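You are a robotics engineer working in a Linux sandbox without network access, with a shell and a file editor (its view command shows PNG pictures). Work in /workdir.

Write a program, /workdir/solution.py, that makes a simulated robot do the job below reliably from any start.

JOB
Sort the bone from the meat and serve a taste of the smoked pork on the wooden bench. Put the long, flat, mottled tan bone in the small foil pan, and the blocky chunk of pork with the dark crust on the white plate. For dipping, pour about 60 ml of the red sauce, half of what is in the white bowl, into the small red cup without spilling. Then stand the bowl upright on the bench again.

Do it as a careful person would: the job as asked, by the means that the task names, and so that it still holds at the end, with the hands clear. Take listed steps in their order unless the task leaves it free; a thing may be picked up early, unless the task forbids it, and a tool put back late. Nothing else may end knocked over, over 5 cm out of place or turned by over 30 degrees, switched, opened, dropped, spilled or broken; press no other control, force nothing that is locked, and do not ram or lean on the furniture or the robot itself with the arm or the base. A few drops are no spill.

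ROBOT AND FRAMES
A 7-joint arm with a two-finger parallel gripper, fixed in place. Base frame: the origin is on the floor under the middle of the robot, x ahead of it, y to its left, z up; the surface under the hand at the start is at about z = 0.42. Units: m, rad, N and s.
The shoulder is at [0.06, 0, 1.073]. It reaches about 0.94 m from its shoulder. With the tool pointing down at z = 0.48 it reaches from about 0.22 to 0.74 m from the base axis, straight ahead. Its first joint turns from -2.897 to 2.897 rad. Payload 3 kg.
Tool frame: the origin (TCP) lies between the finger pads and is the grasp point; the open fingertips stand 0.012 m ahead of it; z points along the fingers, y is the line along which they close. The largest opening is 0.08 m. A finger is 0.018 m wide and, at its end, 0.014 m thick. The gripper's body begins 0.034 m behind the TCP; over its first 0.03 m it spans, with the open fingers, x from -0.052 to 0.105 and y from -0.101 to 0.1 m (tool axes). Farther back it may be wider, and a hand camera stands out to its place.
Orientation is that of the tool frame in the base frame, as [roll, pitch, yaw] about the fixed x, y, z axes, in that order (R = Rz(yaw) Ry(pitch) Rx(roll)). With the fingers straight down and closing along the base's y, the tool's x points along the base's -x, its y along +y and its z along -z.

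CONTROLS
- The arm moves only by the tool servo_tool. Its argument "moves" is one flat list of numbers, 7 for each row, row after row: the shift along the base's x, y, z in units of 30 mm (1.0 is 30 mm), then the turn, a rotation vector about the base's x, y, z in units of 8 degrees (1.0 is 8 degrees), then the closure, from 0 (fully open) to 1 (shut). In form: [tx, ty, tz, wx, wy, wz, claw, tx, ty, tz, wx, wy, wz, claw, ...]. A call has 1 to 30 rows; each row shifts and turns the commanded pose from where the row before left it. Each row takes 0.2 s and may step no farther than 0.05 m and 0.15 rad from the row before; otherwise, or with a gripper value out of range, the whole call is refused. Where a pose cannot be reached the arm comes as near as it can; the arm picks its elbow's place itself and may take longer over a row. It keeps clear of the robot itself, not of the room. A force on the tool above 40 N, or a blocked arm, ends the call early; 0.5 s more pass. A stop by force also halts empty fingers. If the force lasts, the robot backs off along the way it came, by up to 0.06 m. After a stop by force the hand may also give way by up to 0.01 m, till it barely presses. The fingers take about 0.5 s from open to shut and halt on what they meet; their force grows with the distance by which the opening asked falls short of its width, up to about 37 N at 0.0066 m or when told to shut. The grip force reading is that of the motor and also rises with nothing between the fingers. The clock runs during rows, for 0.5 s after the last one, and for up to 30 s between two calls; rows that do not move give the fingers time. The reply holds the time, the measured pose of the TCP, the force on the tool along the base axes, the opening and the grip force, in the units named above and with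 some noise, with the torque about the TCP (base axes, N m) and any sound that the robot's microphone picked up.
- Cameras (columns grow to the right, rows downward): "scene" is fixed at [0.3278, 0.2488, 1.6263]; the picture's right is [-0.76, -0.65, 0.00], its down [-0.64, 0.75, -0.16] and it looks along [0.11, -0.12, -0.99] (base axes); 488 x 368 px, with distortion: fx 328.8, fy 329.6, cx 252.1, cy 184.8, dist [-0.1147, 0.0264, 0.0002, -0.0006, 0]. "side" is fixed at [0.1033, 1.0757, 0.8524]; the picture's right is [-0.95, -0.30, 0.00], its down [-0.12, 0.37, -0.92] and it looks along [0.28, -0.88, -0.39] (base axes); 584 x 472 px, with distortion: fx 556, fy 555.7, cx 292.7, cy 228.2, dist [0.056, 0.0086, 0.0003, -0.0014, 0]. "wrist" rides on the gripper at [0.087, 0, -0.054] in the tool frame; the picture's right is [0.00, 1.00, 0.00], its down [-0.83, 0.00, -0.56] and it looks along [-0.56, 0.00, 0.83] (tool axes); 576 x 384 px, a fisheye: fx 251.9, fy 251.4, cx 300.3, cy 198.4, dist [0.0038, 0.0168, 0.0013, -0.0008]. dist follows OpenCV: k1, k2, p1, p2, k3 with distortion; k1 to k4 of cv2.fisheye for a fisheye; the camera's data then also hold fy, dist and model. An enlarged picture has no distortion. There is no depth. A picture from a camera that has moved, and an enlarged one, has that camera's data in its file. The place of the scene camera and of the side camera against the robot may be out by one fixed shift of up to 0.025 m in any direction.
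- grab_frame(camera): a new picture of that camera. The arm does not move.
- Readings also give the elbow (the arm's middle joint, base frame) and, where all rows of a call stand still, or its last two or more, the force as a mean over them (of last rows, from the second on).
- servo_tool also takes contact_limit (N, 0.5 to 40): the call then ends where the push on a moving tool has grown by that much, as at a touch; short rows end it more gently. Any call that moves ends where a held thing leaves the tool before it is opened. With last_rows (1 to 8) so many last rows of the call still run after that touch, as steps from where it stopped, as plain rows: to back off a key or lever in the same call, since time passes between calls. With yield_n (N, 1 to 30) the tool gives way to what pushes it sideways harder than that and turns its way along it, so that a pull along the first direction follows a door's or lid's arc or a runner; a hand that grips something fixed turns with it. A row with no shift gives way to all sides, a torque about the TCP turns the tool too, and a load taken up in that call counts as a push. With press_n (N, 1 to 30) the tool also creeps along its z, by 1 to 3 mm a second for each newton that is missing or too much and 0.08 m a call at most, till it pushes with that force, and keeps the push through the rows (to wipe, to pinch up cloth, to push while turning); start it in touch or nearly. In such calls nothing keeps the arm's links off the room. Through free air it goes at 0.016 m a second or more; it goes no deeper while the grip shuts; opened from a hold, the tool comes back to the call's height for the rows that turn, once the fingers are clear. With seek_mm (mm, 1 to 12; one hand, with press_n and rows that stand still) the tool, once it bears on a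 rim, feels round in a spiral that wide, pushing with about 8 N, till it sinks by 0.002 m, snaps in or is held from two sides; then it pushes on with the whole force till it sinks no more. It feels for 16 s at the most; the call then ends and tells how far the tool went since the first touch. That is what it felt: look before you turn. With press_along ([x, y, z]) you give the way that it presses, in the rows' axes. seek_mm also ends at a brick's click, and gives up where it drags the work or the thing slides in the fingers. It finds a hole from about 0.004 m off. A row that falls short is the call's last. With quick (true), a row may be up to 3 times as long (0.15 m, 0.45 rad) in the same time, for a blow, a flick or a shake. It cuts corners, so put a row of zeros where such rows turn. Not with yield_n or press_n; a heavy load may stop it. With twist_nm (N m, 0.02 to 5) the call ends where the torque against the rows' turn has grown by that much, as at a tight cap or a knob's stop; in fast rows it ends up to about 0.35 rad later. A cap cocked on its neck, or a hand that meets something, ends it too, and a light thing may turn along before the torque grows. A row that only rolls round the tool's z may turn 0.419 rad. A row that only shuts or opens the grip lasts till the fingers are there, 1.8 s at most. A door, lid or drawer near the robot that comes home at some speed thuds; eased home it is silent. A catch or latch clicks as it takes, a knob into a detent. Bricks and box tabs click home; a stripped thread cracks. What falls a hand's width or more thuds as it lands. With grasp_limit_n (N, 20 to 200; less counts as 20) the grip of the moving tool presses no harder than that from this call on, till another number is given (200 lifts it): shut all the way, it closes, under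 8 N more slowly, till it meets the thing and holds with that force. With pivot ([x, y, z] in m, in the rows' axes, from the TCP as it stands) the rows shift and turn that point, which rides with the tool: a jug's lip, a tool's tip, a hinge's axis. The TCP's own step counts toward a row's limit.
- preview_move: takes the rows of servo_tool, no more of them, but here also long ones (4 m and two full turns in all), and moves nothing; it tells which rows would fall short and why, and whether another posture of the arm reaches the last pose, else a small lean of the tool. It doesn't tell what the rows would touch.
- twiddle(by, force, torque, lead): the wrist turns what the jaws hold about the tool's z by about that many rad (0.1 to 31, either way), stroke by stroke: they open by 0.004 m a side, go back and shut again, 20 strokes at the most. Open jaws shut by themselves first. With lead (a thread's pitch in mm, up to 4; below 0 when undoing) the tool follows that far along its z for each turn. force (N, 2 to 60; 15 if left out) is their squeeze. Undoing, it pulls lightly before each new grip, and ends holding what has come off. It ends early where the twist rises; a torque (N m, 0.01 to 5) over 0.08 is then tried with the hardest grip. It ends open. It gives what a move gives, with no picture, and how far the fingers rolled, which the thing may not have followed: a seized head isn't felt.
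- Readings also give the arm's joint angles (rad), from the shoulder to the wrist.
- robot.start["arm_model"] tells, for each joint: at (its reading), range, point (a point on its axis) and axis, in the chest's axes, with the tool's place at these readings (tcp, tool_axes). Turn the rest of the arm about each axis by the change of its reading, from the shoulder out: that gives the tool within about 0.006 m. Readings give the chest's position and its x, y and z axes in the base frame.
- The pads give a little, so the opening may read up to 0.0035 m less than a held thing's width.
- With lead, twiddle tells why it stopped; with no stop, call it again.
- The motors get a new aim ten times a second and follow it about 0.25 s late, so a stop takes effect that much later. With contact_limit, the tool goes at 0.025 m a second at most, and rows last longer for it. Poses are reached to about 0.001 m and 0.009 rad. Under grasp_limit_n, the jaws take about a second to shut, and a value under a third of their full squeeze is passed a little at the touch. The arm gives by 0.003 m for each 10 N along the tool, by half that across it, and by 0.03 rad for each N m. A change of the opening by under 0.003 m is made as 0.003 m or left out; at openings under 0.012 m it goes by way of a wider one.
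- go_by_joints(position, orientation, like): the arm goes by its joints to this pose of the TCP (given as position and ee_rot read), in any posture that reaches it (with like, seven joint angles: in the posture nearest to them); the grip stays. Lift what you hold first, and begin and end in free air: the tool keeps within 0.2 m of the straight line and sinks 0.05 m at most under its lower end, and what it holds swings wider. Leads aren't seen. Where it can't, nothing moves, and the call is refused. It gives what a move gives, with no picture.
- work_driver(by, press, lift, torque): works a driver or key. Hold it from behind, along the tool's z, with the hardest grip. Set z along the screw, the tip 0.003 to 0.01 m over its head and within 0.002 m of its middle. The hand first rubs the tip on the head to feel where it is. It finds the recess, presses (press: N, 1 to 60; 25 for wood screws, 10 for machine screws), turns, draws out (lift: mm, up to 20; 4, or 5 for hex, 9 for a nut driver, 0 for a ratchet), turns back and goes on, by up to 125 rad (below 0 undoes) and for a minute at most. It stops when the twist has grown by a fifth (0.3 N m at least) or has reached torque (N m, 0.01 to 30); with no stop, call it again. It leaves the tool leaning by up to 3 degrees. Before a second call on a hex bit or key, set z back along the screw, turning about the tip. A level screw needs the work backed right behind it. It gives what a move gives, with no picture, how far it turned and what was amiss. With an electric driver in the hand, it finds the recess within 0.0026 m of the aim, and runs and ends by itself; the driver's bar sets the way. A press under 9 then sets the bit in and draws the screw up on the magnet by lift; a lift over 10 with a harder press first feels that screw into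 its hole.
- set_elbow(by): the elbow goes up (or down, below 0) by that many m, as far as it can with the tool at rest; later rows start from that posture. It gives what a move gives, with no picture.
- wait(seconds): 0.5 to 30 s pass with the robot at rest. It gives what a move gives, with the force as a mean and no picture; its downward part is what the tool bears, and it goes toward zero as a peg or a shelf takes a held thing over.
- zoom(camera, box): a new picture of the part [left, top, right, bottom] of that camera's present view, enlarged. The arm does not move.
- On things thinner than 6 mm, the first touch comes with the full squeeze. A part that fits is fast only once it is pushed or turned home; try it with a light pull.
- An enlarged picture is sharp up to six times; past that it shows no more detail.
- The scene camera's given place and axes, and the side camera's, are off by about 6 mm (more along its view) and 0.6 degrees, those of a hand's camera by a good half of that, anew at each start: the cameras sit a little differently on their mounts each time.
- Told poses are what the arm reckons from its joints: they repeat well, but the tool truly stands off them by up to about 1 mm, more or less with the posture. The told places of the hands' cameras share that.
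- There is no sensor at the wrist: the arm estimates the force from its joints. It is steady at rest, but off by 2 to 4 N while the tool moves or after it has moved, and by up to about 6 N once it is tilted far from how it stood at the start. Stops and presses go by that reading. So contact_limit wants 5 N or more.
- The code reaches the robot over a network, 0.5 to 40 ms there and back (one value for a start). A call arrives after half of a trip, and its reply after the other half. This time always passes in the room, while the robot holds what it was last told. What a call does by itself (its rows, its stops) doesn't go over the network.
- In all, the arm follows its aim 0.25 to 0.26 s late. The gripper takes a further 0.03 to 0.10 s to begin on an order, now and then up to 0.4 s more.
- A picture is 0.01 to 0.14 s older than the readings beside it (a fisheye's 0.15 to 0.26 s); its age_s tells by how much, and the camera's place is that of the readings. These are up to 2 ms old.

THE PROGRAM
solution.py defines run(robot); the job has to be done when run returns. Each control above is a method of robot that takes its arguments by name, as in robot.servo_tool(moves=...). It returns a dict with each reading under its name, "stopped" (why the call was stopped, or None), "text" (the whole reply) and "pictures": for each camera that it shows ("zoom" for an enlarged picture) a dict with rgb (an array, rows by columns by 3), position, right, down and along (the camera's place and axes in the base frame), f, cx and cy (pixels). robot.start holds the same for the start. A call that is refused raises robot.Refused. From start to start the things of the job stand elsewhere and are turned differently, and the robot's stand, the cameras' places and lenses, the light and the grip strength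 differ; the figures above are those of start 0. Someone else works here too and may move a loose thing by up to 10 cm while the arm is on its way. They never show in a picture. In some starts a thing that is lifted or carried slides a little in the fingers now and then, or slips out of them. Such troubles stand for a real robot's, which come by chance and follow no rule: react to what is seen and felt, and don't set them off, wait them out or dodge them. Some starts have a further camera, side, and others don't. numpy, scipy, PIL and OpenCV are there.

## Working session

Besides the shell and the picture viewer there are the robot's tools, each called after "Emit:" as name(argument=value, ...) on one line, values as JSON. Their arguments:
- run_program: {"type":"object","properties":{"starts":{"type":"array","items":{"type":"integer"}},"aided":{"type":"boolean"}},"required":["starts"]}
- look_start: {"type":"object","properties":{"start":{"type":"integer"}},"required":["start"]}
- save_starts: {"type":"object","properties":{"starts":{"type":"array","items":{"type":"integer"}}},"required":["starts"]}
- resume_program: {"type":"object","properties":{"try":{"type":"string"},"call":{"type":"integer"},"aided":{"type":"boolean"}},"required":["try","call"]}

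Start 0 reads:
t: 0.0
position: [0.4415, -0.1825, 0.7484]
ee_rot: [3.142, 0.0, 3.14]
force: [0.0, 0.0, 0.0]
wrist_torque: [0.0, 0.0, 0.0]
finger_gap: 0.0799
finger_force: 0.2
joint angles: [-0.447, 0.428, 0.0, 2.592, 0.0, 0.122, -0.445]
elbow: [0.2459, -0.0889, 1.326]
chest position: [0.0, -0.0, 1.073]
chest axes: [[1.0, -0.0002, 0.0], [0.0002, 1.0, 0.0], [0.0, 0.0, 1.0]]
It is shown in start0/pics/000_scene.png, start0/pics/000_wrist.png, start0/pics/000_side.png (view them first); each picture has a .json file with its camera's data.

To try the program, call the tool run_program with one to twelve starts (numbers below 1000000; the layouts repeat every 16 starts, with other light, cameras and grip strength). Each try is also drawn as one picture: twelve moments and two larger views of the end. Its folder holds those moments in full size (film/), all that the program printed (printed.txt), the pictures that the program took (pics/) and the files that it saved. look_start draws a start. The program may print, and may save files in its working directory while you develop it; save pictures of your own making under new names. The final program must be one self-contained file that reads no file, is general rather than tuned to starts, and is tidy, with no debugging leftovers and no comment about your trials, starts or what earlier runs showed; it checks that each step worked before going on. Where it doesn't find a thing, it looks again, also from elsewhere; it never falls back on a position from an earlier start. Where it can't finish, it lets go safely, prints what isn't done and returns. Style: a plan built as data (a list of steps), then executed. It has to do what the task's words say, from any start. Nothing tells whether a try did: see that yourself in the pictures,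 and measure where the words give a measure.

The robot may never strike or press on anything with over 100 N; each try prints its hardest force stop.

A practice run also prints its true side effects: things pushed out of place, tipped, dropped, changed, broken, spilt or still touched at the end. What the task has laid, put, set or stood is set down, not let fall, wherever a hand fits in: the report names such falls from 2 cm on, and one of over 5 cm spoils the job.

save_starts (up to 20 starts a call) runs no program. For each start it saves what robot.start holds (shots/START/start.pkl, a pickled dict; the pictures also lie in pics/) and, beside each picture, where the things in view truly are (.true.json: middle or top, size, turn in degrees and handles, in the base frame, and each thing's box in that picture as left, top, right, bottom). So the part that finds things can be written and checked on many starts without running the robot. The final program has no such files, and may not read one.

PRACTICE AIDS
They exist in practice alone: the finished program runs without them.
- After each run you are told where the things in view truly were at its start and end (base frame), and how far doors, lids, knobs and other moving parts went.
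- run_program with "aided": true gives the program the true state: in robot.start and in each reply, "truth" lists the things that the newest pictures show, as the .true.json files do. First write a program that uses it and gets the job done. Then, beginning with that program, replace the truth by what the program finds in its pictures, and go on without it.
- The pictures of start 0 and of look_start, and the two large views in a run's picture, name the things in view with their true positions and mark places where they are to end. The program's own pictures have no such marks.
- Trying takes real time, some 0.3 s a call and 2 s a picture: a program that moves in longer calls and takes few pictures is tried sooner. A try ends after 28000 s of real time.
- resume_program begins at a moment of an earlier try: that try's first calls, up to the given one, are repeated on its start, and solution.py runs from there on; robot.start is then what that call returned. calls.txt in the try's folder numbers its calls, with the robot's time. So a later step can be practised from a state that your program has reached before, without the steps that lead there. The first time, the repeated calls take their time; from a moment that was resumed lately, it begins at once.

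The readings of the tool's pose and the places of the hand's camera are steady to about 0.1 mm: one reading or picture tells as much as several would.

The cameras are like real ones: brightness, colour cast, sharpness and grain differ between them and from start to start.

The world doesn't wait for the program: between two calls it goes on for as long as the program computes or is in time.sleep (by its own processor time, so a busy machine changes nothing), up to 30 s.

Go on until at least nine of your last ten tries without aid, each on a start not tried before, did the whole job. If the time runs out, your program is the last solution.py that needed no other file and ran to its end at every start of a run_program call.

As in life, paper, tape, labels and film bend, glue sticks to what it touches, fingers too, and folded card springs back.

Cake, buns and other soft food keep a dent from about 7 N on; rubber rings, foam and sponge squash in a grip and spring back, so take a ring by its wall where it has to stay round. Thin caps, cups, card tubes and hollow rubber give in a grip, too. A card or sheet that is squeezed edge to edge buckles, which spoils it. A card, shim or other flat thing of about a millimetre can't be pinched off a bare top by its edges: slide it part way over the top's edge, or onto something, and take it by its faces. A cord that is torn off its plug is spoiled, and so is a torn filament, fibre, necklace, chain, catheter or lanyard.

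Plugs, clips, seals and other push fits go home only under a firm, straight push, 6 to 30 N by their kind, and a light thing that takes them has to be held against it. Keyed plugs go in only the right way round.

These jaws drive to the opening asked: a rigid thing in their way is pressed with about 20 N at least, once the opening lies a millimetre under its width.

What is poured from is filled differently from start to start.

```bash
cd /workdir; ls -laR . | head -50; cat start0/pics/*.json; nproc; free -g; python3 -c "import cv2, scipy, numpy; print(cv2.__version__, scipy.__version__, numpy.__version__)"; pip list 2>/dev/null
```

```text
.:
total 16
drwxr-xr-x  4 agent agent 4096 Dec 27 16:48 .
drwxr-xr-x 22 root  root  4096 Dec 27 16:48 ..
drwxr-xr-x  2 agent agent 4096 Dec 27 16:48 pics
drwxr-xr-x  3 agent agent 4096 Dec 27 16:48 start0

./pics:
total 8
drwxr-xr-x 2 agent agent 4096 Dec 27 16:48 .
drwxr-xr-x 4 agent agent 4096 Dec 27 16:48 ..

./start0:
total 12
drwxr-xr-x 3 agent agent 4096 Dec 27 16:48 .
drwxr-xr-x 4 agent agent 4096 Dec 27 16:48 ..
drwxr-xr-x 2 agent agent 4096 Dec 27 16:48 pics

./start0/pics:
total 1044
drwxr-xr-x 2 agent agent   4096 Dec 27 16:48 .
drwxr-xr-x 3 agent agent   4096 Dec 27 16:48 ..
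-rw-r--r-- 1 agent agent    276 Jan  1  1970 000_scene.json
-rw-r--r-- 1 agent agent 310244 Jan  1  1970 000_scene.png
-rw-r--r-- 1 agent agent    276 Jan  1  1970 000_side.json
-rw-r--r-- 1 agent agent 419941 Jan  1  1970 000_side.png
-rw-r--r-- 1 agent agent    271 Jan  1  1970 000_wrist.json
-rw-r--r-- 1 agent agent 312334 Jan  1  1970 000_wrist.png
{"position": [0.3278, 0.2488, 1.6263], "right": [-0.7601, -0.6498, 0.0], "down": [-0.6411, 0.75, -0.1627], "along": [0.1057, -0.1237, -0.9867], "f": 328.8, "cx": 252.1, "cy": 184.8, "fy": 329.6, "dist": [-0.1147, 0.0264, 0.0002, -0.0006, 0], "model": "radial", "age_s": 0.051}{"position": [0.1033, 1.0757, 0.8524], "right": [-0.9543, -0.2989, 0.0], "down": [-0.1166, 0.3722, -0.9208], "along": [0.2752, -0.8787, -0.3901], "f": 556.0, "cx": 292.7, "cy": 228.2, "fy": 555.7, "dist": [0.056, 0.0086, 0.0003, -0.0014, 0], "model": "radial", "age_s": 0.094}{"position": [0.3553, -0.1824, 0.8023], "right": [0.0014, 1.0, 0.001], "down": [0.8278, -0.0018, 0.5611], "along": [0.5611, 0.0001, -0.8278], "f": 251.9, "cx": 300.3, "cy": 198.4, "fy": 251.4, "dist": [0.0038, 0.0168, 0.0013, -0.0008], "model": "fisheye", "age_s": 0.214}2
               total        used        free      shared  buff/cache   available
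Mem:               3           0           3           0           0           3
Swap:              0           0           0
4.12.0 1.16.1 2.3.5
```

View /workdir/start0/pics/000_scene.png

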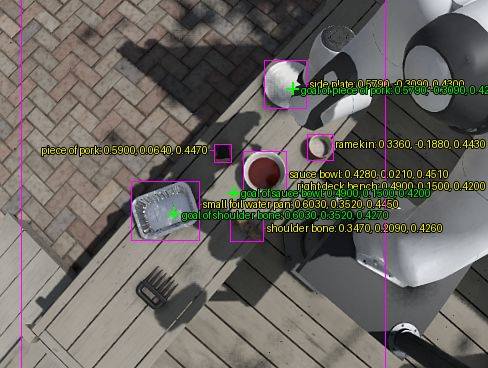

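View /workdir/start0/pics/000_wrist.png

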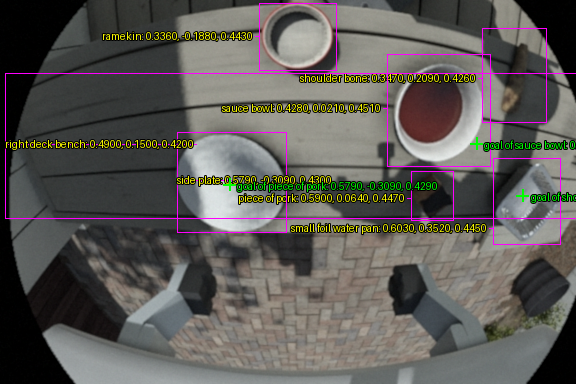

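View /workdir/start0/pics/000_side.png

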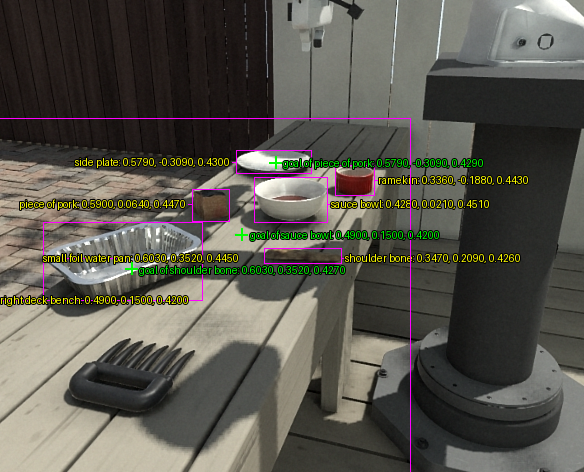

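Emit:
save_starts(starts=[0,1,2,3,4,5,6,7,8,9,10,11,12,13,14,15])

```text
shots/0: start.pkl, pics/000_scene.true.json, pics/000_wrist.true.json, pics/000_side.true.json
shots/1: start.pkl, pics/000_scene.true.json, pics/000_wrist.true.json, pics/000_side.true.json
shots/2: start.pkl, pics/000_scene.true.json, pics/000_wrist.true.json, pics/000_side.true.json
shots/3: start.pkl, pics/000_scene.true.json, pics/000_wrist.true.json, pics/000_side.true.json
shots/4: start.pkl, pics/000_scene.true.json, pics/000_wrist.true.json, pics/000_side.true.json
shots/5: start.pkl, pics/000_scene.true.json, pics/000_wrist.true.json, pics/000_side.true.json
shots/6: start.pkl, pics/000_scene.true.json, pics/000_wrist.true.json, pics/000_side.true.json
shots/7: start.pkl, pics/000_scene.true.json, pics/000_wrist.true.json, pics/000_side.true.json
shots/8: start.pkl, pics/000_scene.true.json, pics/000_wrist.true.json, pics/000_side.true.json
shots/9: start.pkl, pics/000_scene.true.json, pics/000_wrist.true.json, pics/000_side.true.json
shots/10: start.pkl, pics/000_scene.true.json, pics/000_wrist.true.json, pics/000_side.true.json
shots/11: start.pkl, pics/000_scene.true.json, pics/000_wrist.true.json, pics/000_side.true.json
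shots/12: start.pkl, pics/000_scene.true.json, pics/000_wrist.true.json, pics/000_side.true.json
shots/13: start.pkl, pics/000_scene.true.json, pics/000_wrist.true.json, pics/000_side.true.json
shots/14: start.pkl, pics/000_scene.true.json, pics/000_wrist.true.json, pics/000_side.true.json
shots/15: start.pkl, pics/000_scene.true.json, pics/000_wrist.true.json, pics/000_side.true.json
```

```bash
cd /workdir; ls shots/0 shots/0/pics; cat shots/0/pics/000_scene.true.json; echo; python3 -c "
import pickle
s=pickle.load(open('shots/0/start.pkl','rb'))
for k,v in s.items():
    if k=='pictures':
        for c,p in v.items(): print(c,{a:(b.shape if a=='rgb' else b) for a,b in p.items()})
    else: print(k,v)
"
```

```text
shots/0:
pics
start.pkl

shots/0/pics:
000_scene.json
000_scene.png
000_scene.true.json
000_side.json
000_side.png
000_side.true.json
000_wrist.json
000_wrist.png
000_wrist.true.json
{"time_s": 0.0, "things": [{"name": "shoulder bone", "centre": [0.347, 0.209, 0.426], "size": [0.136, 0.05, 0.014], "yaw": 2.0, "tilt": 4, "foot_top_z": [0.414, 0.438], "box": [230, 212, 263, 241]}, {"name": "small foil water pan", "centre": [0.603, 0.352, 0.445], "size": [0.22, 0.16, 0.05], "yaw": -119.0, "tilt": 0, "foot_top_z": [0.42, 0.47], "box": [131, 181, 199, 240]}, {"name": "piece of pork", "centre": [0.59, 0.064, 0.447], "size": [0.055, 0.055, 0.054], "yaw": -133.0, "tilt": 0, "foot_top_z": [0.42, 0.474], "box": [214, 144, 231, 162]}, {"name": "side plate", "centre": [0.579, -0.309, 0.43], "size": [0.2, 0.197, 0.02], "yaw": 96.0, "tilt": 0, "foot_top_z": [0.42, 0.44], "box": [264, 60, 306, 108]}, {"name": "sauce bowl", "centre": [0.428, 0.021, 0.451], "size": [0.15, 0.146, 0.061], "yaw": -75.0, "tilt": 0, "foot_top_z": [0.42, 0.481], "box": [243, 151, 286, 192]}, {"name":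 "ramekin", "centre": [0.336, -0.188, 0.443], "size": [0.09, 0.088, 0.046], "yaw": -35.0, "tilt": 0, "foot_top_z": [0.42, 0.466], "box": [307, 134, 333, 160]}, {"name": "right deck bench", "top": [0.49, 0.15, 0.42], "size": [1.0, 0.32], "yaw": -90.0, "box": [21, -15, 385, 385]}]}
stopped None
text t: 0.0
position: [0.4415, -0.1825, 0.7484]
ee_rot: [3.142, 0.0, 3.14]
force: [0.0, 0.0, 0.0]
wrist_torque: [0.0, 0.0, 0.0]
finger_gap: 0.0799
finger_force: 0.2
joint angles: [-0.447, 0.428, 0.0, 2.592, 0.0, 0.122, -0.445]
elbow: [0.2459, -0.0889, 1.326]
chest position: [0.0, -0.0, 1.073]
chest axes: [[1.0, -0.0002, 0.0], [0.0002, 1.0, 0.0], [0.0, 0.0, 1.0]]
t 0.0
position [0.4415, -0.1825, 0.7484]
ee_rot [3.142, 0.0, 3.14]
force [0.0, 0.0, 0.0]
wrist_torque [0.0, 0.0, 0.0]
finger_gap 0.0799
finger_force 0.2
joint angles [-0.447, 0.428, 0.0, 2.592, 0.0, 0.122, -0.445]
elbow [0.2459, -0.0889, 1.326]
chest position [0.0, -0.0, 1.073]
chest axes [[1.0, -0.0002, 0.0], [0.0002, 1.0, 0.0], [0.0, 0.0, 1.0]]
scene {'position': array([0.3278, 0.2488, 1.6263]), 'right': array([-0.7601, -0.6498,  0.    ]), 'down': array([-0.6411,  0.75  , -0.1627]), 'along': array([ 0.1057, -0.1237, -0.9867]), 'f': 328.8, 'cx': 252.1, 'cy': 184.8, 'fy': 329.6, 'dist': array([-0.1147,  0.0264,  0.0002, -0.0006,  0.    ]), 'model': 'radial', 'age_s': 0.051, 'rgb': (368, 488, 3)}
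wrist {'position': array([ 0.3553, -0.1824,  0.8023]), 'right': array([0.0014, 1.    , 0.001 ]), 'down': array([ 0.8278, -0.0018,  0.5611]), 'along': array([ 5.611e-01,  1.000e-04, -8.278e-01]), 'f': 251.9, 'cx': 300.3, 'cy': 198.4, 'fy': 251.4, 'dist': array([ 0.0038,  0.0168,  0.0013, -0.0008]), 'model': 'fisheye', 'age_s': 0.214, 'rgb': (384, 576, 3)}
side {'position': array([0.1033, 1.0757, 0.8524]), 'right': array([-0.9543, -0.2989,  0.    ]), 'down': array([-0.1166,  0.3722, -0.9208]), 'along': array([ 0.2752, -0.8787, -0.3901]), 'f': 556.0, 'cx': 292.7, 'cy': 228.2, 'fy': 555.7, 'dist': array([ 0.056 ,  0.0086,  0.0003, -0.0014,  0.    ]), 'model': 'radial', 'age_s': 0.094, 'rgb': (472, 584, 3)}
arm_model {'at': [-0.44628, 0.42743, 0.0, 2.59199, -0.00035, 0.12252, -0.44506], 'range': [[-2.86234, 2.86234], [-1.72788, 1.72788], [-2.86234, 2.86234], [0.10472, 3.03687], [-2.86234, 2.86234], [-0.57596, 3.12414], [-3.64774, 2.07694]], 'point': [[0.06, 0.0, 0.0], [0.06, 0.0, 0.0], [0.1782, -0.0565, 0.2876], [0.2459, -0.0889, 0.2534], [0.362, -0.1445, -0.1177], [0.362, -0.1445, -0.1177], [0.4413, -0.1824, -0.2247]], 'axis': [[0.0, 0.0, 1.0], [0.4317, 0.902, 0.0], [0.3739, -0.1789, 0.91], [0.4316, 0.9021, 0.0], [0.1099, -0.0526, -0.9925], [0.4313, 0.9022, 0.0], [-0.0003, 0.0001, -1.0]], 'slides': [False, False, False, False, False, False, False], 'tcp': [0.4413, -0.1824, -0.3247], 'tool_axes': [[-1.0, 0.0009, 0.0003], [0.0009, 1.0, 0.0001], [-0.0003, 0.0001, -1.0]]}
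```

```bash
cd /workdir; python3 -c "
import pickle,json,numpy as np
for i in range(16):
    s=pickle.load(open(f'shots/{i}/start.pkl','rb'))
    print(i,s['position'],s['ee_rot'],s.get('chest_position'),list(s['pictures']),[ (p['rgb'].shape,round(p['f']),np.round(p['position'],2).tolist()) for p in s['pictures'].values()])
    t=json.load(open(f'shots/{i}/pics/000_scene.true.json'))
    for o in (t if isinstance(t,list) else t['things']): print('    ',o)
" | cut -c1-260 | head -170
```

```text
0 [0.4415, -0.1825, 0.7484] [3.142, 0.0, 3.14] None ['scene', 'wrist', 'side'] [((368, 488, 3), 329, [0.33, 0.25, 1.63]), ((384, 576, 3), 252, [0.36, -0.18, 0.8]), ((472, 584, 3), 556, [0.1, 1.08, 0.85])]
     {'name': 'shoulder bone', 'centre': [0.347, 0.209, 0.426], 'size': [0.136, 0.05, 0.014], 'yaw': 2.0, 'tilt': 4, 'foot_top_z': [0.414, 0.438], 'box': [230, 212, 263, 241]}
     {'name': 'small foil water pan', 'centre': [0.603, 0.352, 0.445], 'size': [0.22, 0.16, 0.05], 'yaw': -119.0, 'tilt': 0, 'foot_top_z': [0.42, 0.47], 'box': [131, 181, 199, 240]}
     {'name': 'piece of pork', 'centre': [0.59, 0.064, 0.447], 'size': [0.055, 0.055, 0.054], 'yaw': -133.0, 'tilt': 0, 'foot_top_z': [0.42, 0.474], 'box': [214, 144, 231, 162]}
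     {'name': 'side plate', 'centre': [0.579, -0.309, 0.43], 'size': [0.2, 0.197, 0.02], 'yaw': 96.0, 'tilt': 0, 'foot_top_z': [0.42, 0.44], 'box': [264, 60, 306, 108]}
     {'name': 'sauce bowl', 'centre': [0.428, 0.021, 0.451], 'size': [0.15, 0.146, 0.061], 'yaw': -75.0, 'tilt': 0, 'foot_top_z': [0.42, 0.481], 'box': [243, 151, 286, 192]}
     {'name': 'ramekin', 'centre': [0.336, -0.188, 0.443], 'size': [0.09, 0.088, 0.046], 'yaw': -35.0, 'tilt': 0, 'foot_top_z': [0.42, 0.466], 'box': [307, 134, 333, 160]}
     {'name': 'right deck bench', 'top': [0.49, 0.15, 0.42], 'size': [1.0, 0.32], 'yaw': -90.0, 'box': [21, -15, 385, 385]}
1 [0.4452, 0.0099, 0.727] [-3.142, 0.002, -3.141] None ['scene', 'wrist', 'side'] [((368, 488, 3), 316, [0.57, 0.12, 1.54]), ((384, 576, 3), 252, [0.36, 0.01, 0.78]), ((472, 584, 3), 470, [1.1, 0.55, 0.82])]
     {'name': 'shoulder bone', 'centre': [0.35, 0.168, 0.426], 'size': [0.136, 0.05, 0.014], 'yaw': -61.0, 'tilt': 4, 'foot_top_z': [0.414, 0.438], 'box': [293, 228, 332, 247]}
     {'name': 'small foil water pan', 'centre': [0.627, 0.258, 0.445], 'size': [0.22, 0.16, 0.05], 'yaw': 82.0, 'tilt': 0, 'foot_top_z': [0.42, 0.47], 'box': [239, 280, 312, 358]}
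     {'name': 'piece of pork', 'centre': [0.574, -0.279, 0.447], 'size': [0.055, 0.055, 0.054], 'yaw': 174.0, 'tilt': 0, 'foot_top_z': [0.42, 0.474], 'box': [168, 179, 191, 201]}
     {'name': 'side plate', 'centre': [0.408, -0.557, 0.43], 'size': [0.2, 0.197, 0.02], 'yaw': -87.0, 'tilt': 0, 'foot_top_z': [0.42, 0.44], 'box': [141, 90, 192, 137]}
     {'name': 'sauce bowl', 'centre': [0.448, -0.096, 0.451], 'size': [0.15, 0.146, 0.061], 'yaw': -155.0, 'tilt': 0, 'foot_top_z': [0.42, 0.481], 'box': [218, 182, 250, 224]}
     {'name': 'ramekin', 'centre': [0.364, -0.28, 0.443], 'size': [0.09, 0.088, 0.046], 'yaw': -176.0, 'tilt': 0, 'foot_top_z': [0.42, 0.466], 'box': [210, 139, 235, 165]}
     {'name': 'right deck bench', 'top': [0.49, -0.1, 0.42], 'size': [1.0, 0.32], 'yaw': -90.0, 'box': [37, 19, 446, 382]}
2 [0.5588, -0.0346, 0.7854] [-3.141, 0.0, 3.141] None ['scene', 'wrist', 'side'] [((368, 488, 3), 409, [0.21, -0.36, 1.67]), ((384, 576, 3), 252, [0.47, -0.03, 0.84]), ((472, 584, 3), 505, [0.99, 0.74, 0.78])]
     {'name': 'shoulder bone', 'centre': [0.38, 0.331, 0.426], 'size': [0.136, 0.05, 0.014], 'yaw': 0.0, 'tilt': 4, 'foot_top_z': [0.414, 0.438], 'box': [81, 128, 111, 164]}
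     {'name': 'small foil water pan', 'centre': [0.58, 0.331, 0.445], 'size': [0.22, 0.16, 0.05], 'yaw': -90.0, 'tilt': 0, 'foot_top_z': [0.42, 0.47], 'box': [89, 86, 152, 123]}
     {'name': 'piece of pork', 'centre': [0.552, 0.071, 0.447], 'size': [0.055, 0.055, 0.054], 'yaw': 69.0, 'tilt': 0, 'foot_top_z': [0.42, 0.474], 'box': [174, 124, 199, 150]}
     {'name': 'side plate', 'centre': [0.509, -0.326, 0.43], 'size': [0.2, 0.197, 0.02], 'yaw': 142.0, 'tilt': 0, 'foot_top_z': [0.42, 0.44], 'box': [258, 176, 323, 239]}
     {'name': 'sauce bowl', 'centre': [0.354, 0.138, 0.451], 'size': [0.15, 0.146, 0.061], 'yaw': -103.0, 'tilt': 0, 'foot_top_z': [0.42, 0.481], 'box': [110, 152, 158, 199]}
     {'name': 'ramekin', 'centre': [0.492, -0.07, 0.443], 'size': [0.09, 0.088, 0.046], 'yaw': -146.0, 'tilt': 0, 'foot_top_z': [0.42, 0.466], 'box': [201, 156, 230, 187]}
     {'name': 'right deck bench', 'top': [0.49, -0.25, 0.42], 'size': [1.0, 0.32], 'yaw': -90.0, 'box': [50, 85, 508, 381]}
3 [0.413, -0.2539, 0.7813] [3.141, 0.0, 3.14] None ['scene', 'wrist', 'side'] [((368, 488, 3), 292, [0.66, -0.15, 1.59]), ((384, 576, 3), 252, [0.33, -0.25, 0.84]), ((472, 584, 3), 641, [0.06, 1.17, 0.88])]
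     {'name': 'shoulder bone', 'centre': [0.462, 0.315, 0.426], 'size': [0.136, 0.05, 0.014], 'yaw': -165.0, 'tilt': 4, 'foot_top_z': [0.414, 0.438], 'box': [265, 92, 297, 108]}
     {'name': 'small foil water pan', 'centre': [0.661, 0.305, 0.445], 'size': [0.22, 0.16, 0.05], 'yaw': -85.0, 'tilt': 0, 'foot_top_z': [0.42, 0.47], 'box': [294, 98, 349, 156]}
     {'name': 'piece of pork', 'centre': [0.63, 0.021, 0.447], 'size': [0.055, 0.055, 0.054], 'yaw': 51.0, 'tilt': 0, 'foot_top_z': [0.42, 0.474], 'box': [265, 172, 284, 189]}
     {'name': 'side plate', 'centre': [0.573, -0.381, 0.43], 'size': [0.2, 0.197, 0.02], 'yaw': 153.0, 'tilt': 0, 'foot_top_z': [0.42, 0.44], 'box': [176, 231, 228, 284]}
     {'name': 'sauce bowl', 'centre': [0.441, 0.143, 0.451], 'size': [0.15, 0.146, 0.061], 'yaw': -123.0, 'tilt': 0, 'foot_top_z': [0.42, 0.481], 'box': [233, 108, 273, 145]}
     {'name': 'ramekin', 'centre': [0.508, -0.08, 0.443], 'size': [0.09, 0.088, 0.046], 'yaw': 29.0, 'tilt': 0, 'foot_top_z': [0.42, 0.466], 'box': [222, 172, 246, 195]}
     {'name': 'right deck bench', 'top': [0.54, -0.1, 0.42], 'size': [1.0, 0.32], 'yaw': -90.0, 'box': [43, 18, 398, 385]}
4 [0.4107, -0.0434, 0.7046] [3.142, 0.0, 3.141] None ['scene', 'wrist', 'side'] [((368, 488, 3), 392, [0.68, -0.43, 1.56]), ((384, 576, 3), 252, [0.32, -0.04, 0.76]), ((472, 584, 3), 573, [1.25, -0.04, 0.86])]
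     {'name': 'shoulder bone', 'centre': [0.609, -0.038, 0.426], 'size': [0.136, 0.05, 0.014], 'yaw': 40.0, 'tilt': 4, 'foot_top_z': [0.414, 0.438], 'box': [370, 262, 411, 301]}
     {'name': 'small foil water pan', 'centre': [0.721, -0.17, 0.445], 'size': [0.22, 0.16, 0.05], 'yaw': -135.0, 'tilt': 0, 'foot_top_z': [0.42, 0.47], 'box': [312, 284, 403, 374]}
     {'name': 'piece of pork', 'centre': [0.545, -0.289, 0.447], 'size': [0.055, 0.055, 0.054], 'yaw': -82.0, 'tilt': 0, 'foot_top_z': [0.42, 0.474], 'box': [289, 258, 314, 284]}
     {'name': 'side plate', 'centre': [0.161, -0.519, 0.43], 'size': [0.2, 0.197, 0.02], 'yaw': -63.0, 'tilt': 0, 'foot_top_z': [0.42, 0.44], 'box': [176, 130, 240, 188]}
     {'name': 'sauce bowl', 'centre': [0.436, -0.175, 0.451], 'size': [0.15, 0.146, 0.061], 'yaw': 55.0, 'tilt': 0, 'foot_top_z': [0.42, 0.481], 'box': [310, 200, 362, 252]}
     {'name': 'ramekin', 'centre': [0.351, -0.359, 0.443], 'size': [0.09, 0.088, 0.046], 'yaw': 47.0, 'tilt': 0, 'foot_top_z': [0.42, 0.466], 'box': [253, 193, 283, 225]}
     {'name': 'right deck bench', 'top': [0.311, -0.453, 0.42], 'size': [1.0, 0.32], 'yaw': -135.0, 'box': [-2, 13, 506, 379]}
5 [0.5495, -0.11, 0.7988] [-3.141, 0.002, -3.141] None ['scene', 'wrist', 'side'] [((368, 488, 3), 390, [0.79, 0.31, 1.59]), ((384, 576, 3), 252, [0.46, -0.11, 0.85]), ((472, 584, 3), 562, [0.48, 1.13, 0.86])]
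     {'name': 'shoulder bone', 'centre': [0.445, 0.293, 0.426], 'size': [0.136, 0.05, 0.014], 'yaw': -87.0, 'tilt': 4, 'foot_top_z': [0.414, 0.438], 'box': [293, 208, 335, 237]}
     {'name': 'small foil water pan', 'centre': [0.611, 0.421, 0.445], 'size': [0.22, 0.16, 0.05], 'yaw': 11.0, 'tilt': 0, 'foot_top_z': [0.42, 0.47], 'box': [288, 250, 360, 338]}
     {'name': 'piece of pork', 'centre': [0.545, 0.265, 0.447], 'size': [0.055, 0.055, 0.054], 'yaw': 168.0, 'tilt': 0, 'foot_top_z': [0.42, 0.474], 'box': [276, 230, 303, 257]}
     {'name': 'side plate', 'centre': [0.615, -0.348, 0.43], 'size': [0.2, 0.197, 0.02], 'yaw': 93.0, 'tilt': 0, 'foot_top_z': [0.42, 0.44], 'box': [89, 131, 149, 187]}
     {'name': 'sauce bowl', 'centre': [0.392, 0.062, 0.451], 'size': [0.15, 0.146, 0.061], 'yaw': 136.0, 'tilt': 0, 'foot_top_z': [0.42, 0.481], 'box': [237, 143, 286, 188]}
     {'name': 'ramekin', 'centre': [0.563, 0.009, 0.443], 'size': [0.09, 0.088, 0.046], 'yaw': 65.0, 'tilt': 0, 'foot_top_z': [0.42, 0.466], 'box': [200, 187, 231, 219]}
     {'name': 'right deck bench', 'top': [0.49, 0.15, 0.42], 'size': [1.0, 0.32], 'yaw': -90.0, 'box': [-2, 29, 507, 379]}
6 [0.4162, -0.2492, 0.7509] [3.142, 0.0, 3.141] None ['scene', 'wrist', 'side'] [((368, 488, 3), 320, [0.56, 0.18, 1.66]), ((384, 576, 3), 252, [0.33, -0.25, 0.8]), ((472, 584, 3), 409, [1.32, 0.45, 0.89])]
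     {'name': 'shoulder bone', 'centre': [0.38, 0.437, 0.426], 'size': [0.136, 0.05, 0.014], 'yaw': 0.0, 'tilt': 4, 'foot_top_z': [0.414, 0.438], 'box': [323, 213, 346, 247]}
     {'name': 'small foil water pan', 'centre': [0.58, 0.437, 0.445], 'size': [0.22, 0.16, 0.05], 'yaw': -90.0, 'tilt': 0, 'foot_top_z': [0.42, 0.47], 'box': [277, 246, 345, 309]}
     {'name': 'piece of pork', 'centre': [0.623, 0.082, 0.447], 'size': [0.055, 0.055, 0.054], 'yaw': 73.0, 'tilt': 0, 'foot_top_z': [0.42, 0.474], 'box': [212, 225, 234, 247]}
     {'name': 'side plate', 'centre': [0.554, -0.351, 0.43], 'size': [0.2, 0.197, 0.02], 'yaw': 2.0, 'tilt': 0, 'foot_top_z': [0.42, 0.44], 'box': [114, 137, 164, 187]}
     {'name': 'sauce bowl', 'centre': [0.411, 0.159, 0.451], 'size': [0.15, 0.146, 0.061], 'yaw': -49.0, 'tilt': 0, 'foot_top_z': [0.42, 0.481], 'box': [249, 177, 291, 218]}
     {'name': 'ramekin', 'centre': [0.329, -0.067, 0.443], 'size': [0.09, 0.088, 0.046], 'yaw': -100.0, 'tilt': 0, 'foot_top_z': [0.42, 0.466], 'box': [219, 138, 242, 163]}
     {'name': 'right deck bench', 'top': [0.49, -0.15, 0.42], 'size': [1.0, 0.32], 'yaw': -90.0, 'box': [-3, 19, 403, 352]}
7 [0.5587, -0.0325, 0.7875] [-3.142, 0.0, 3.14] None ['scene', 'wrist', 'side'] [((368, 488, 3), 356, [0.18, 0.44, 1.59]), ((384, 576, 3), 252, [0.47, -0.03, 0.84]), ((472, 584, 3), 574, [0.74, 1.11, 1.02])]
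     {'name': 'shoulder bone', 'centre': [0.336, 0.528, 0.426], 'size': [0.136, 0.05, 0.014], 'yaw': 38.0, 'tilt': 4, 'foot_top_z': [0.414, 0.438], 'box': [178, 255, 220, 271]}
     {'name': 'small foil water pan', 'centre': [0.542, 0.487, 0.445], 'size': [0.22, 0.16, 0.05], 'yaw': -76.0, 'tilt': 0, 'foot_top_z': [0.42, 0.47], 'box': [124, 176, 192, 250]}
     {'name': 'piece of pork', 'centre': [0.606, 0.186, 0.447], 'size': [0.055, 0.055, 0.054], 'yaw': 171.0, 'tilt': 0, 'foot_top_z': [0.42, 0.474], 'box': [194, 123, 217, 148]}
     {'name': 'side plate', 'centre': [0.54, -0.155, 0.43], 'size': [0.2, 0.197, 0.02], 'yaw': 142.0, 'tilt': 0, 'foot_top_z': [0.42, 0.44], 'box': [254, 56, 308, 104]}
     {'name': 'sauce bowl', 'centre': [0.442, 0.255, 0.451], 'size': [0.15, 0.146, 0.061], 'yaw': -166.0, 'tilt': 0, 'foot_top_z': [0.42, 0.481], 'box': [204, 154, 250, 198]}
     {'name': 'ramekin', 'centre': [0.399, 0.095, 0.443], 'size': [0.09, 0.088, 0.046], 'yaw': -25.0, 'tilt': 0, 'foot_top_z': [0.42, 0.466], 'box': [255, 137, 281, 166]}
     {'name': 'right deck bench', 'top': [0.49, 0.25, 0.42], 'size': [1.0, 0.32], 'yaw': -90.0, 'box': [0, -13, 423, 383]}
8 [0.4144, -0.2189, 0.7346] [3.141, -0.002, 3.142] None ['scene', 'wrist', 'side'] [((368, 488, 3), 373, [0.81, 0.13, 1.56]), ((384, 576, 3), 252, [0.33, -0.22, 0.79]), ((472, 584, 3), 593, [0.77, 0.87, 0.94])]
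     {'name': 'shoulder bone', 'centre': [0.41, 0.389, 0.426], 'size': [0.136, 0.05, 0.014], 'yaw': -4.0, 'tilt': 4, 'foot_top_z': [0.414, 0.438], 'box': [375, 196, 402, 237]}
     {'name': 'small foil water pan', 'centre': [0.63, 0.372, 0.445], 'size': [0.22, 0.16, 0.05], 'yaw': -90.0, 'tilt': 0, 'foot_top_z': [0.42, 0.47], 'box': [319, 239, 404, 318]}
     {'name': 'piece of pork', 'centre': [0.629, 0.144, 0.447], 'size': [0.055, 0.055, 0.054], 'yaw': -42.0, 'tilt': 0, 'foot_top_z': [0.42, 0.474], 'box': [277, 230, 302, 255]}
     {'name': 'side plate', 'centre': [0.432, -0.29, 0.43], 'size': [0.2, 0.197, 0.02], 'yaw': -70.0, 'tilt': 0, 'foot_top_z': [0.42, 0.44], 'box': [167, 101, 227, 156]}
     {'name': 'sauce bowl', 'centre': [0.444, 0.236, 0.451], 'size': [0.15, 0.146, 0.061], 'yaw': -84.0, 'tilt': 0, 'foot_top_z': [0.42, 0.481], 'box': [321, 175, 371, 224]}
     {'name': 'ramekin', 'centre': [0.398, 0.021, 0.443], 'size': [0.09, 0.088, 0.046], 'yaw': -42.0, 'tilt': 0, 'foot_top_z': [0.42, 0.466], 'box': [273, 144, 301, 174]}
     {'name': 'right deck bench', 'top': [0.54, -0.1, 0.42], 'size': [1.0, 0.32], 'yaw': -90.0, 'box': [-2, 24, 500, 377]}
9 [0.4343, 0.1346, 0.7696] [-3.142, -0.002, -3.141] None ['scene', 'wrist', 'side'] [((368, 488, 3), 316, [0.32, -0.36, 1.63]), ((384, 576, 3), 252, [0.35, 0.13, 0.82]), ((472, 584, 3), 641, [0.08, 0.88, 0.92])]
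     {'name': 'shoulder bone', 'centre': [0.355, 0.303, 0.426], 'size': [0.136, 0.05, 0.014], 'yaw': 13.0, 'tilt': 4, 'foot_top_z': [0.414, 0.438], 'box': [202, 105, 232, 124]}
     {'name': 'small foil water pan', 'centre': [0.58, 0.368, 0.445], 'size': [0.22, 0.16, 0.05], 'yaw': -90.0, 'tilt': 0, 'foot_top_z': [0.42, 0.47], 'box': [259, 60, 287, 109]}
     {'name': 'piece of pork', 'centre': [0.623, 0.056, 0.447], 'size': [0.055, 0.055, 0.054], 'yaw': 49.0, 'tilt': 0, 'foot_top_z': [0.42, 0.474], 'box': [287, 139, 305, 158]}
     {'name': 'side plate', 'centre': [0.384, -0.342, 0.43], 'size': [0.2, 0.197, 0.02], 'yaw': 31.0, 'tilt': 0, 'foot_top_z': [0.42, 0.44], 'box': [243, 236, 297, 292]}
     {'name': 'sauce bowl', 'centre': [0.417, 0.145, 0.451], 'size': [0.15, 0.146, 0.061], 'yaw': 72.0, 'tilt': 0, 'foot_top_z': [0.42, 0.481], 'box': [222, 122, 259, 158]}
     {'name': 'ramekin', 'centre': [0.486, -0.051, 0.443], 'size': [0.09, 0.088, 0.046], 'yaw': -125.0, 'tilt': 0, 'foot_top_z': [0.42, 0.466], 'box': [260, 170, 284, 194]}
     {'name': 'right deck bench', 'top': [0.49, -0.15, 0.42], 'size': [1.0, 0.32], 'yaw': -90.0, 'box': [190, 19, 402, 389]}
10 [0.5529, -0.0411, 0.6991] [-3.142, -0.002, -3.14] None ['scene', 'wrist', 'side'] [((368, 488, 3), 283, [0.13, -0.65, 1.63]), ((384, 576, 3), 252, [0.47, -0.04, 0.75]), ((472, 584, 3), 641, [0.69, 0.59, 0.98])]
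     {'name': 'shoulder bone', 'centre': [0.567, 0.03, 0.426], 'size': [0.136, 0.05, 0.014], 'yaw': -45.0, 'tilt': 4, 'foot_top_z': [0.414, 0.438], 'box': [244, 76, 272, 89]}
     {'name': 'small foil water pan', 'centre': [0.709, -0.111, 0.445], 'size': [0.22, 0.16, 0.05], 'yaw': -135.0, 'tilt': 0, 'foot_top_z': [0.42, 0.47], 'box': [279, 64, 319, 108]}
     {'name': 'piece of pork', 'centre': [0.58, -0.211, 0.447], 'size': [0.055, 0.055, 0.054], 'yaw': 138.0, 'tilt': 0, 'foot_top_z': [0.42, 0.474], 'box': [279, 108, 293, 126]}
     {'name': 'side plate', 'centre': [0.195, -0.436, 0.43], 'size': [0.2, 0.197, 0.02], 'yaw': -115.0, 'tilt': 0, 'foot_top_z': [0.42, 0.44], 'box': [215, 178, 262, 224]}
     {'name': 'sauce bowl', 'centre': [0.429, -0.089, 0.451], 'size': [0.15, 0.146, 0.061], 'yaw': 39.0, 'tilt': 0, 'foot_top_z': [0.42, 0.481], 'box': [229, 92, 261, 124]}
     {'name': 'ramekin', 'centre': [0.33, -0.267, 0.443], 'size': [0.09, 0.088, 0.046], 'yaw': 93.0, 'tilt': 0, 'foot_top_z': [0.42, 0.466], 'box': [236, 141, 256, 163]}
     {'name': 'right deck bench', 'top': [0.241, -0.453, 0.42], 'size': [1.0, 0.32], 'yaw': -135.0, 'box': [145, 37, 337, 389]}
     {'name': 'meat claw', 'centre': [0.779, 0.142, 0.431], 'size': [0.132, 0.126, 0.031], 'yaw': -135.0, 'tilt': 0, 'foot_top_z': [0.416, 0.446], 'handles': [[0.812, 0.176, 0.431]], 'box': [283, 37, 294, 60]}
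11 [0.4522, -0.1371, 0.7853] [3.141, 0.0, 3.141] None ['scene', 'wrist', 'side'] [((368, 488, 3), 307, [0.69, -0.2, 1.58]), ((384, 576, 3), 252, [0.37, -0.14, 0.84]), ((472, 584, 3), 573, [0.58, 1.0, 0.97])]
     {'name': 'shoulder bone', 'centre': [0.336, 0.272, 0.426], 'size': [0.136, 0.05, 0.014], 'yaw': -175.0, 'tilt': 4, 'foot_top_z': [0.414, 0.438], 'box': [264, 113, 293, 137]}
     {'name': 'small foil water pan', 'centre': [0.619, 0.328, 0.445], 'size': [0.22, 0.16, 0.05], 'yaw': 179.0, 'tilt': 0, 'foot_top_z': [0.42, 0.47], 'box': [310, 133, 371, 193]}
     {'name': 'piece of pork', 'centre': [0.591, 0.147, 0.447], 'size': [0.055, 0.055, 0.054], 'yaw': -129.0, 'tilt': 0, 'foot_top_z': [0.42, 0.474], 'box': [292, 180, 308, 198]}
     {'name': 'side plate', 'centre': [0.591, -0.333, 0.43], 'size': [0.2, 0.197, 0.02], 'yaw': -60.0, 'tilt': 0, 'foot_top_z': [0.42, 0.44], 'box': [174, 248, 230, 305]}
     {'name': 'sauce bowl', 'centre': [0.447, 0.062, 0.451], 'size': [0.15, 0.146, 0.061], 'yaw': 97.0, 'tilt': 0, 'foot_top_z': [0.42, 0.481], 'box': [238, 154, 279, 193]}
     {'name': 'ramekin', 'centre': [0.337, -0.269, 0.443], 'size': [0.09, 0.088, 0.046], 'yaw': -17.0, 'tilt': 0, 'foot_top_z': [0.42, 0.466], 'box': [159, 200, 185, 223]}
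     {'name': 'right deck bench', 'top': [0.49, 0.05, 0.42], 'size': [1.0, 0.32], 'yaw': -90.0, 'box': [14, 43, 446, 381]}
12 [0.4377, 0.0679, 0.7134] [3.14, -0.005, 3.138] None ['scene', 'wrist', 'side'] [((368, 488, 3), 310, [0.68, -0.35, 1.56]), ((384, 576, 3), 252, [0.35, 0.07, 0.77]), ((472, 584, 3), 577, [0.12, -1.1, 0.77])]
     {'name': 'shoulder bone', 'centre': [0.393, 0.121, 0.426], 'size': [0.136, 0.05, 0.014], 'yaw': 123.0, 'tilt': 4, 'foot_top_z': [0.414, 0.438], 'box': [301, 120, 318, 149]}
     {'name': 'small foil water pan', 'centre': [0.59, 0.118, 0.445], 'size': [0.22, 0.16, 0.05], 'yaw': -7.0, 'tilt': 0, 'foot_top_z': [0.42, 0.47], 'box': [313, 138, 372, 200]}
     {'name': 'piece of pork', 'centre': [0.629, -0.08, 0.447], 'size': [0.055, 0.055, 0.054], 'yaw': -79.0, 'tilt': 0, 'foot_top_z': [0.42, 0.474], 'box': [295, 199, 319, 221]}
     {'name': 'side plate', 'centre': [0.44, -0.484, 0.43], 'size': [0.2, 0.197, 0.02], 'yaw': 76.0, 'tilt': 0, 'foot_top_z': [0.42, 0.44], 'box': [159, 206, 214, 262]}
     {'name': 'sauce bowl', 'centre': [0.466, -0.149, 0.451], 'size': [0.15, 0.146, 0.061], 'yaw': -177.0, 'tilt': 0, 'foot_top_z': [0.42, 0.481], 'box': [245, 163, 286, 203]}
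     {'name': 'ramekin', 'centre': [0.402, -0.294, 0.443], 'size': [0.09, 0.088, 0.046], 'yaw': -79.0, 'tilt': 0, 'foot_top_z': [0.42, 0.466], 'box': [210, 181, 235, 207]}
     {'name': 'right deck bench', 'top': [0.54, -0.15, 0.42], 'size': [1.0, 0.32], 'yaw': -90.0, 'box': [11, 60, 472, 380]}
     {'name': 'meat claw', 'centre': [0.5, 0.34, 0.431], 'size': [0.132, 0.126, 0.031], 'yaw': -90.0, 'tilt': 0, 'foot_top_z': [0.416, 0.446], 'handles': [[0.5, 0.388, 0.431]], 'box': [346, 107, 383, 142]}
13 [0.5067, -0.0257, 0.7311] [-3.141, 0.0, 3.142] None ['scene', 'wrist', 'side'] [((368, 488, 3), 400, [0.75, 0.13, 1.56]), ((384, 576, 3), 252, [0.42, -0.03, 0.79]), ((472, 584, 3), 511, [0.43, 1.02, 1.0])]
     {'name': 'shoulder bone', 'centre': [0.453, 0.403, 0.426], 'size': [0.136, 0.05, 0.014], 'yaw': -99.0, 'tilt': 4, 'foot_top_z': [0.414, 0.438], 'box': [343, 221, 390, 246]}
     {'name': 'small foil water pan', 'centre': [0.614, 0.324, 0.445], 'size': [0.22, 0.16, 0.05], 'yaw': -85.0, 'tilt': 0, 'foot_top_z': [0.42, 0.47], 'box': [292, 252, 376, 320]}
     {'name': 'piece of pork', 'centre': [0.696, -0.115, 0.447], 'size': [0.055, 0.055, 0.054], 'yaw': 82.0, 'tilt': 0, 'foot_top_z': [0.42, 0.474], 'box': [154, 270, 183, 299]}
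     {'name': 'side plate', 'centre': [0.43, -0.244, 0.43], 'size': [0.2, 0.197, 0.02], 'yaw': -90.0, 'tilt': 0, 'foot_top_z': [0.42, 0.44], 'box': [115, 154, 180, 218]}
     {'name': 'sauce bowl', 'centre': [0.415, 0.122, 0.451], 'size': [0.15, 0.146, 0.061], 'yaw': -176.0, 'tilt': 0, 'foot_top_z': [0.42, 0.481], 'box': [247, 173, 300, 226]}
     {'name': 'ramekin', 'centre': [0.583, 0.027, 0.443], 'size': [0.09, 0.088, 0.046], 'yaw': -11.0, 'tilt': 0, 'foot_top_z': [0.42, 0.466], 'box': [210, 237, 244, 271]}
     {'name': 'right deck bench', 'top': [0.54, 0.1, 0.42], 'size': [1.0, 0.32], 'yaw': -90.0, 'box': [-5, 130, 509, 367]}
14 [0.4395, -0.2421, 0.7431] [-3.142, 0.0, 3.141] None ['scene', 'wrist', 'side'] [((368, 488, 3), 324, [0.44, 0.23, 1.6]), ((384, 576, 3), 252, [0.35, -0.24, 0.8]), ((472, 584, 3), 593, [-0.1, 0.75, 0.97])]
     {'name': 'shoulder bone', 'centre': [0.38, 0.436, 0.426], 'size': [0.136, 0.05, 0.014], 'yaw': 0.0, 'tilt': 4, 'foot_top_z': [0.414, 0.438], 'box': [273, 291, 311, 314]}
     {'name': 'small foil water pan', 'centre': [0.623, 0.351, 0.445], 'size': [0.22, 0.16, 0.05], 'yaw': -92.0, 'tilt': 0, 'foot_top_z': [0.42, 0.47], 'box': [187, 270, 248, 343]}
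     {'name': 'piece of pork', 'centre': [0.566, 0.142, 0.447], 'size': [0.055, 0.055, 0.054], 'yaw': -117.0, 'tilt': 0, 'foot_top_z': [0.42, 0.474], 'box': [202, 232, 221, 249]}
     {'name': 'side plate', 'centre': [0.539, -0.22, 0.43], 'size': [0.2, 0.197, 0.02], 'yaw': -27.0, 'tilt': 0, 'foot_top_z': [0.42, 0.44], 'box': [160, 123, 213, 174]}
     {'name': 'sauce bowl', 'centre': [0.359, 0.177, 0.451], 'size': [0.15, 0.146, 0.061], 'yaw': -73.0, 'tilt': 0, 'foot_top_z': [0.42, 0.481], 'box': [249, 207, 294, 251]}
     {'name': 'ramekin', 'centre': [0.58, 0.038, 0.443], 'size': [0.09, 0.088, 0.046], 'yaw': 179.0, 'tilt': 0, 'foot_top_z': [0.42, 0.466], 'box': [185, 202, 212, 228]}
     {'name': 'right deck bench', 'top': [0.49, -0.15, 0.42], 'size': [1.0, 0.32], 'yaw': -90.0, 'box': [93, -18, 346, 388]}
15 [0.3315, -0.3666, 0.7889] [3.142, 0.0, 3.141] None ['scene', 'wrist', 'side'] [((368, 488, 3), 343, [0.63, 0.11, 1.59]), ((384, 576, 3), 252, [0.25, -0.37, 0.84]), ((472, 584, 3), 641, [1.02, 1.1, 0.86])]
     {'name': 'shoulder bone', 'centre': [0.357, 0.25, 0.426], 'size': [0.136, 0.05, 0.014], 'yaw': 148.0, 'tilt': 4, 'foot_top_z': [0.414, 0.438], 'box': [313, 188, 349, 212]}
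     {'name': 'small foil water pan', 'centre': [0.633, 0.303, 0.445], 'size': [0.22, 0.16, 0.05], 'yaw': -82.0, 'tilt': 0, 'foot_top_z': [0.42, 0.47], 'box': [269, 249, 344, 316]}
     {'name': 'piece of pork', 'centre': [0.641, 0.053, 0.447], 'size': [0.055, 0.055, 0.054], 'yaw': 149.0, 'tilt': 0, 'foot_top_z': [0.42, 0.474], 'box': [227, 232, 250, 255]}
     {'name': 'side plate', 'centre': [0.523, -0.462, 0.43], 'size': [0.2, 0.197, 0.02], 'yaw': 32.0, 'tilt': 0, 'foot_top_z': [0.42, 0.44], 'box': [103, 112, 159, 167]}
     {'name': 'sauce bowl', 'centre': [0.394, 0.049, 0.451], 'size': [0.15, 0.146, 0.061], 'yaw': -180.0, 'tilt': 0, 'foot_top_z': [0.42, 0.481], 'box': [253, 156, 299, 200]}
     {'name': 'ramekin', 'centre': [0.433, -0.197, 0.443], 'size': [0.09, 0.088, 0.046], 'yaw': -30.0, 'tilt': 0, 'foot_top_z': [0.42, 0.466], 'box': [194, 140, 220, 167]}
     {'name': 'right deck bench', 'top': [0.49, -0.15, 0.42], 'size': [1.0, 0.32], 'yaw': -90.0, 'box': [-3, 8, 448, 371]}
```

```bash
cd /workdir; mkdir -p dev view; cat > dev/mont.py <<'E'
import sys,cv2,numpy as np
def mont(files,out,cols=4,scale=1.0,labels=None):
    ims=[cv2.imread(f) if isinstance(f,str) else f for f in files]
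    h=max(i.shape[0] for i in ims);w=max(i.shape[1] for i in ims)
    rows=(len(ims)+cols-1)//cols
    M=np.zeros((rows*h,cols*w,3),np.uint8)
    for k,i in enumerate(ims):
        r,c=divmod(k,cols);M[r*h:r*h+i.shape[0],c*w:c*w+i.shape[1]]=i
        lab=labels[k] if labels else str(k)
        cv2.putText(M,lab,(c*w+4,r*h+18),0,0.55,(0,255,255),2)
    if scale!=1: M=cv2.resize(M,None,fx=scale,fy=scale,interpolation=cv2.INTER_AREA if scale<1 else cv2.INTER_CUBIC)
    cv2.imwrite(out,M)
if __name__=='__main__':
    import os
    fs=sys.argv[4:]
    mont(fs,sys.argv[1],int(sys.argv[2]),float(sys.argv[3]),[os.path.basename(f)[:-4] for f in fs])
E
python3 - <<'E'
import sys;sys.path.insert(0,'dev')
from mont import mont
mont([f'shots/{i}/pics/000_scene.png' for i in range(16)],'view/scene.png')
mont([f'shots/{i}/pics/000_wrist.png' for i in range(16)],'view/wrist.png',scale=0.87)
E
```

```text
(no output)
```

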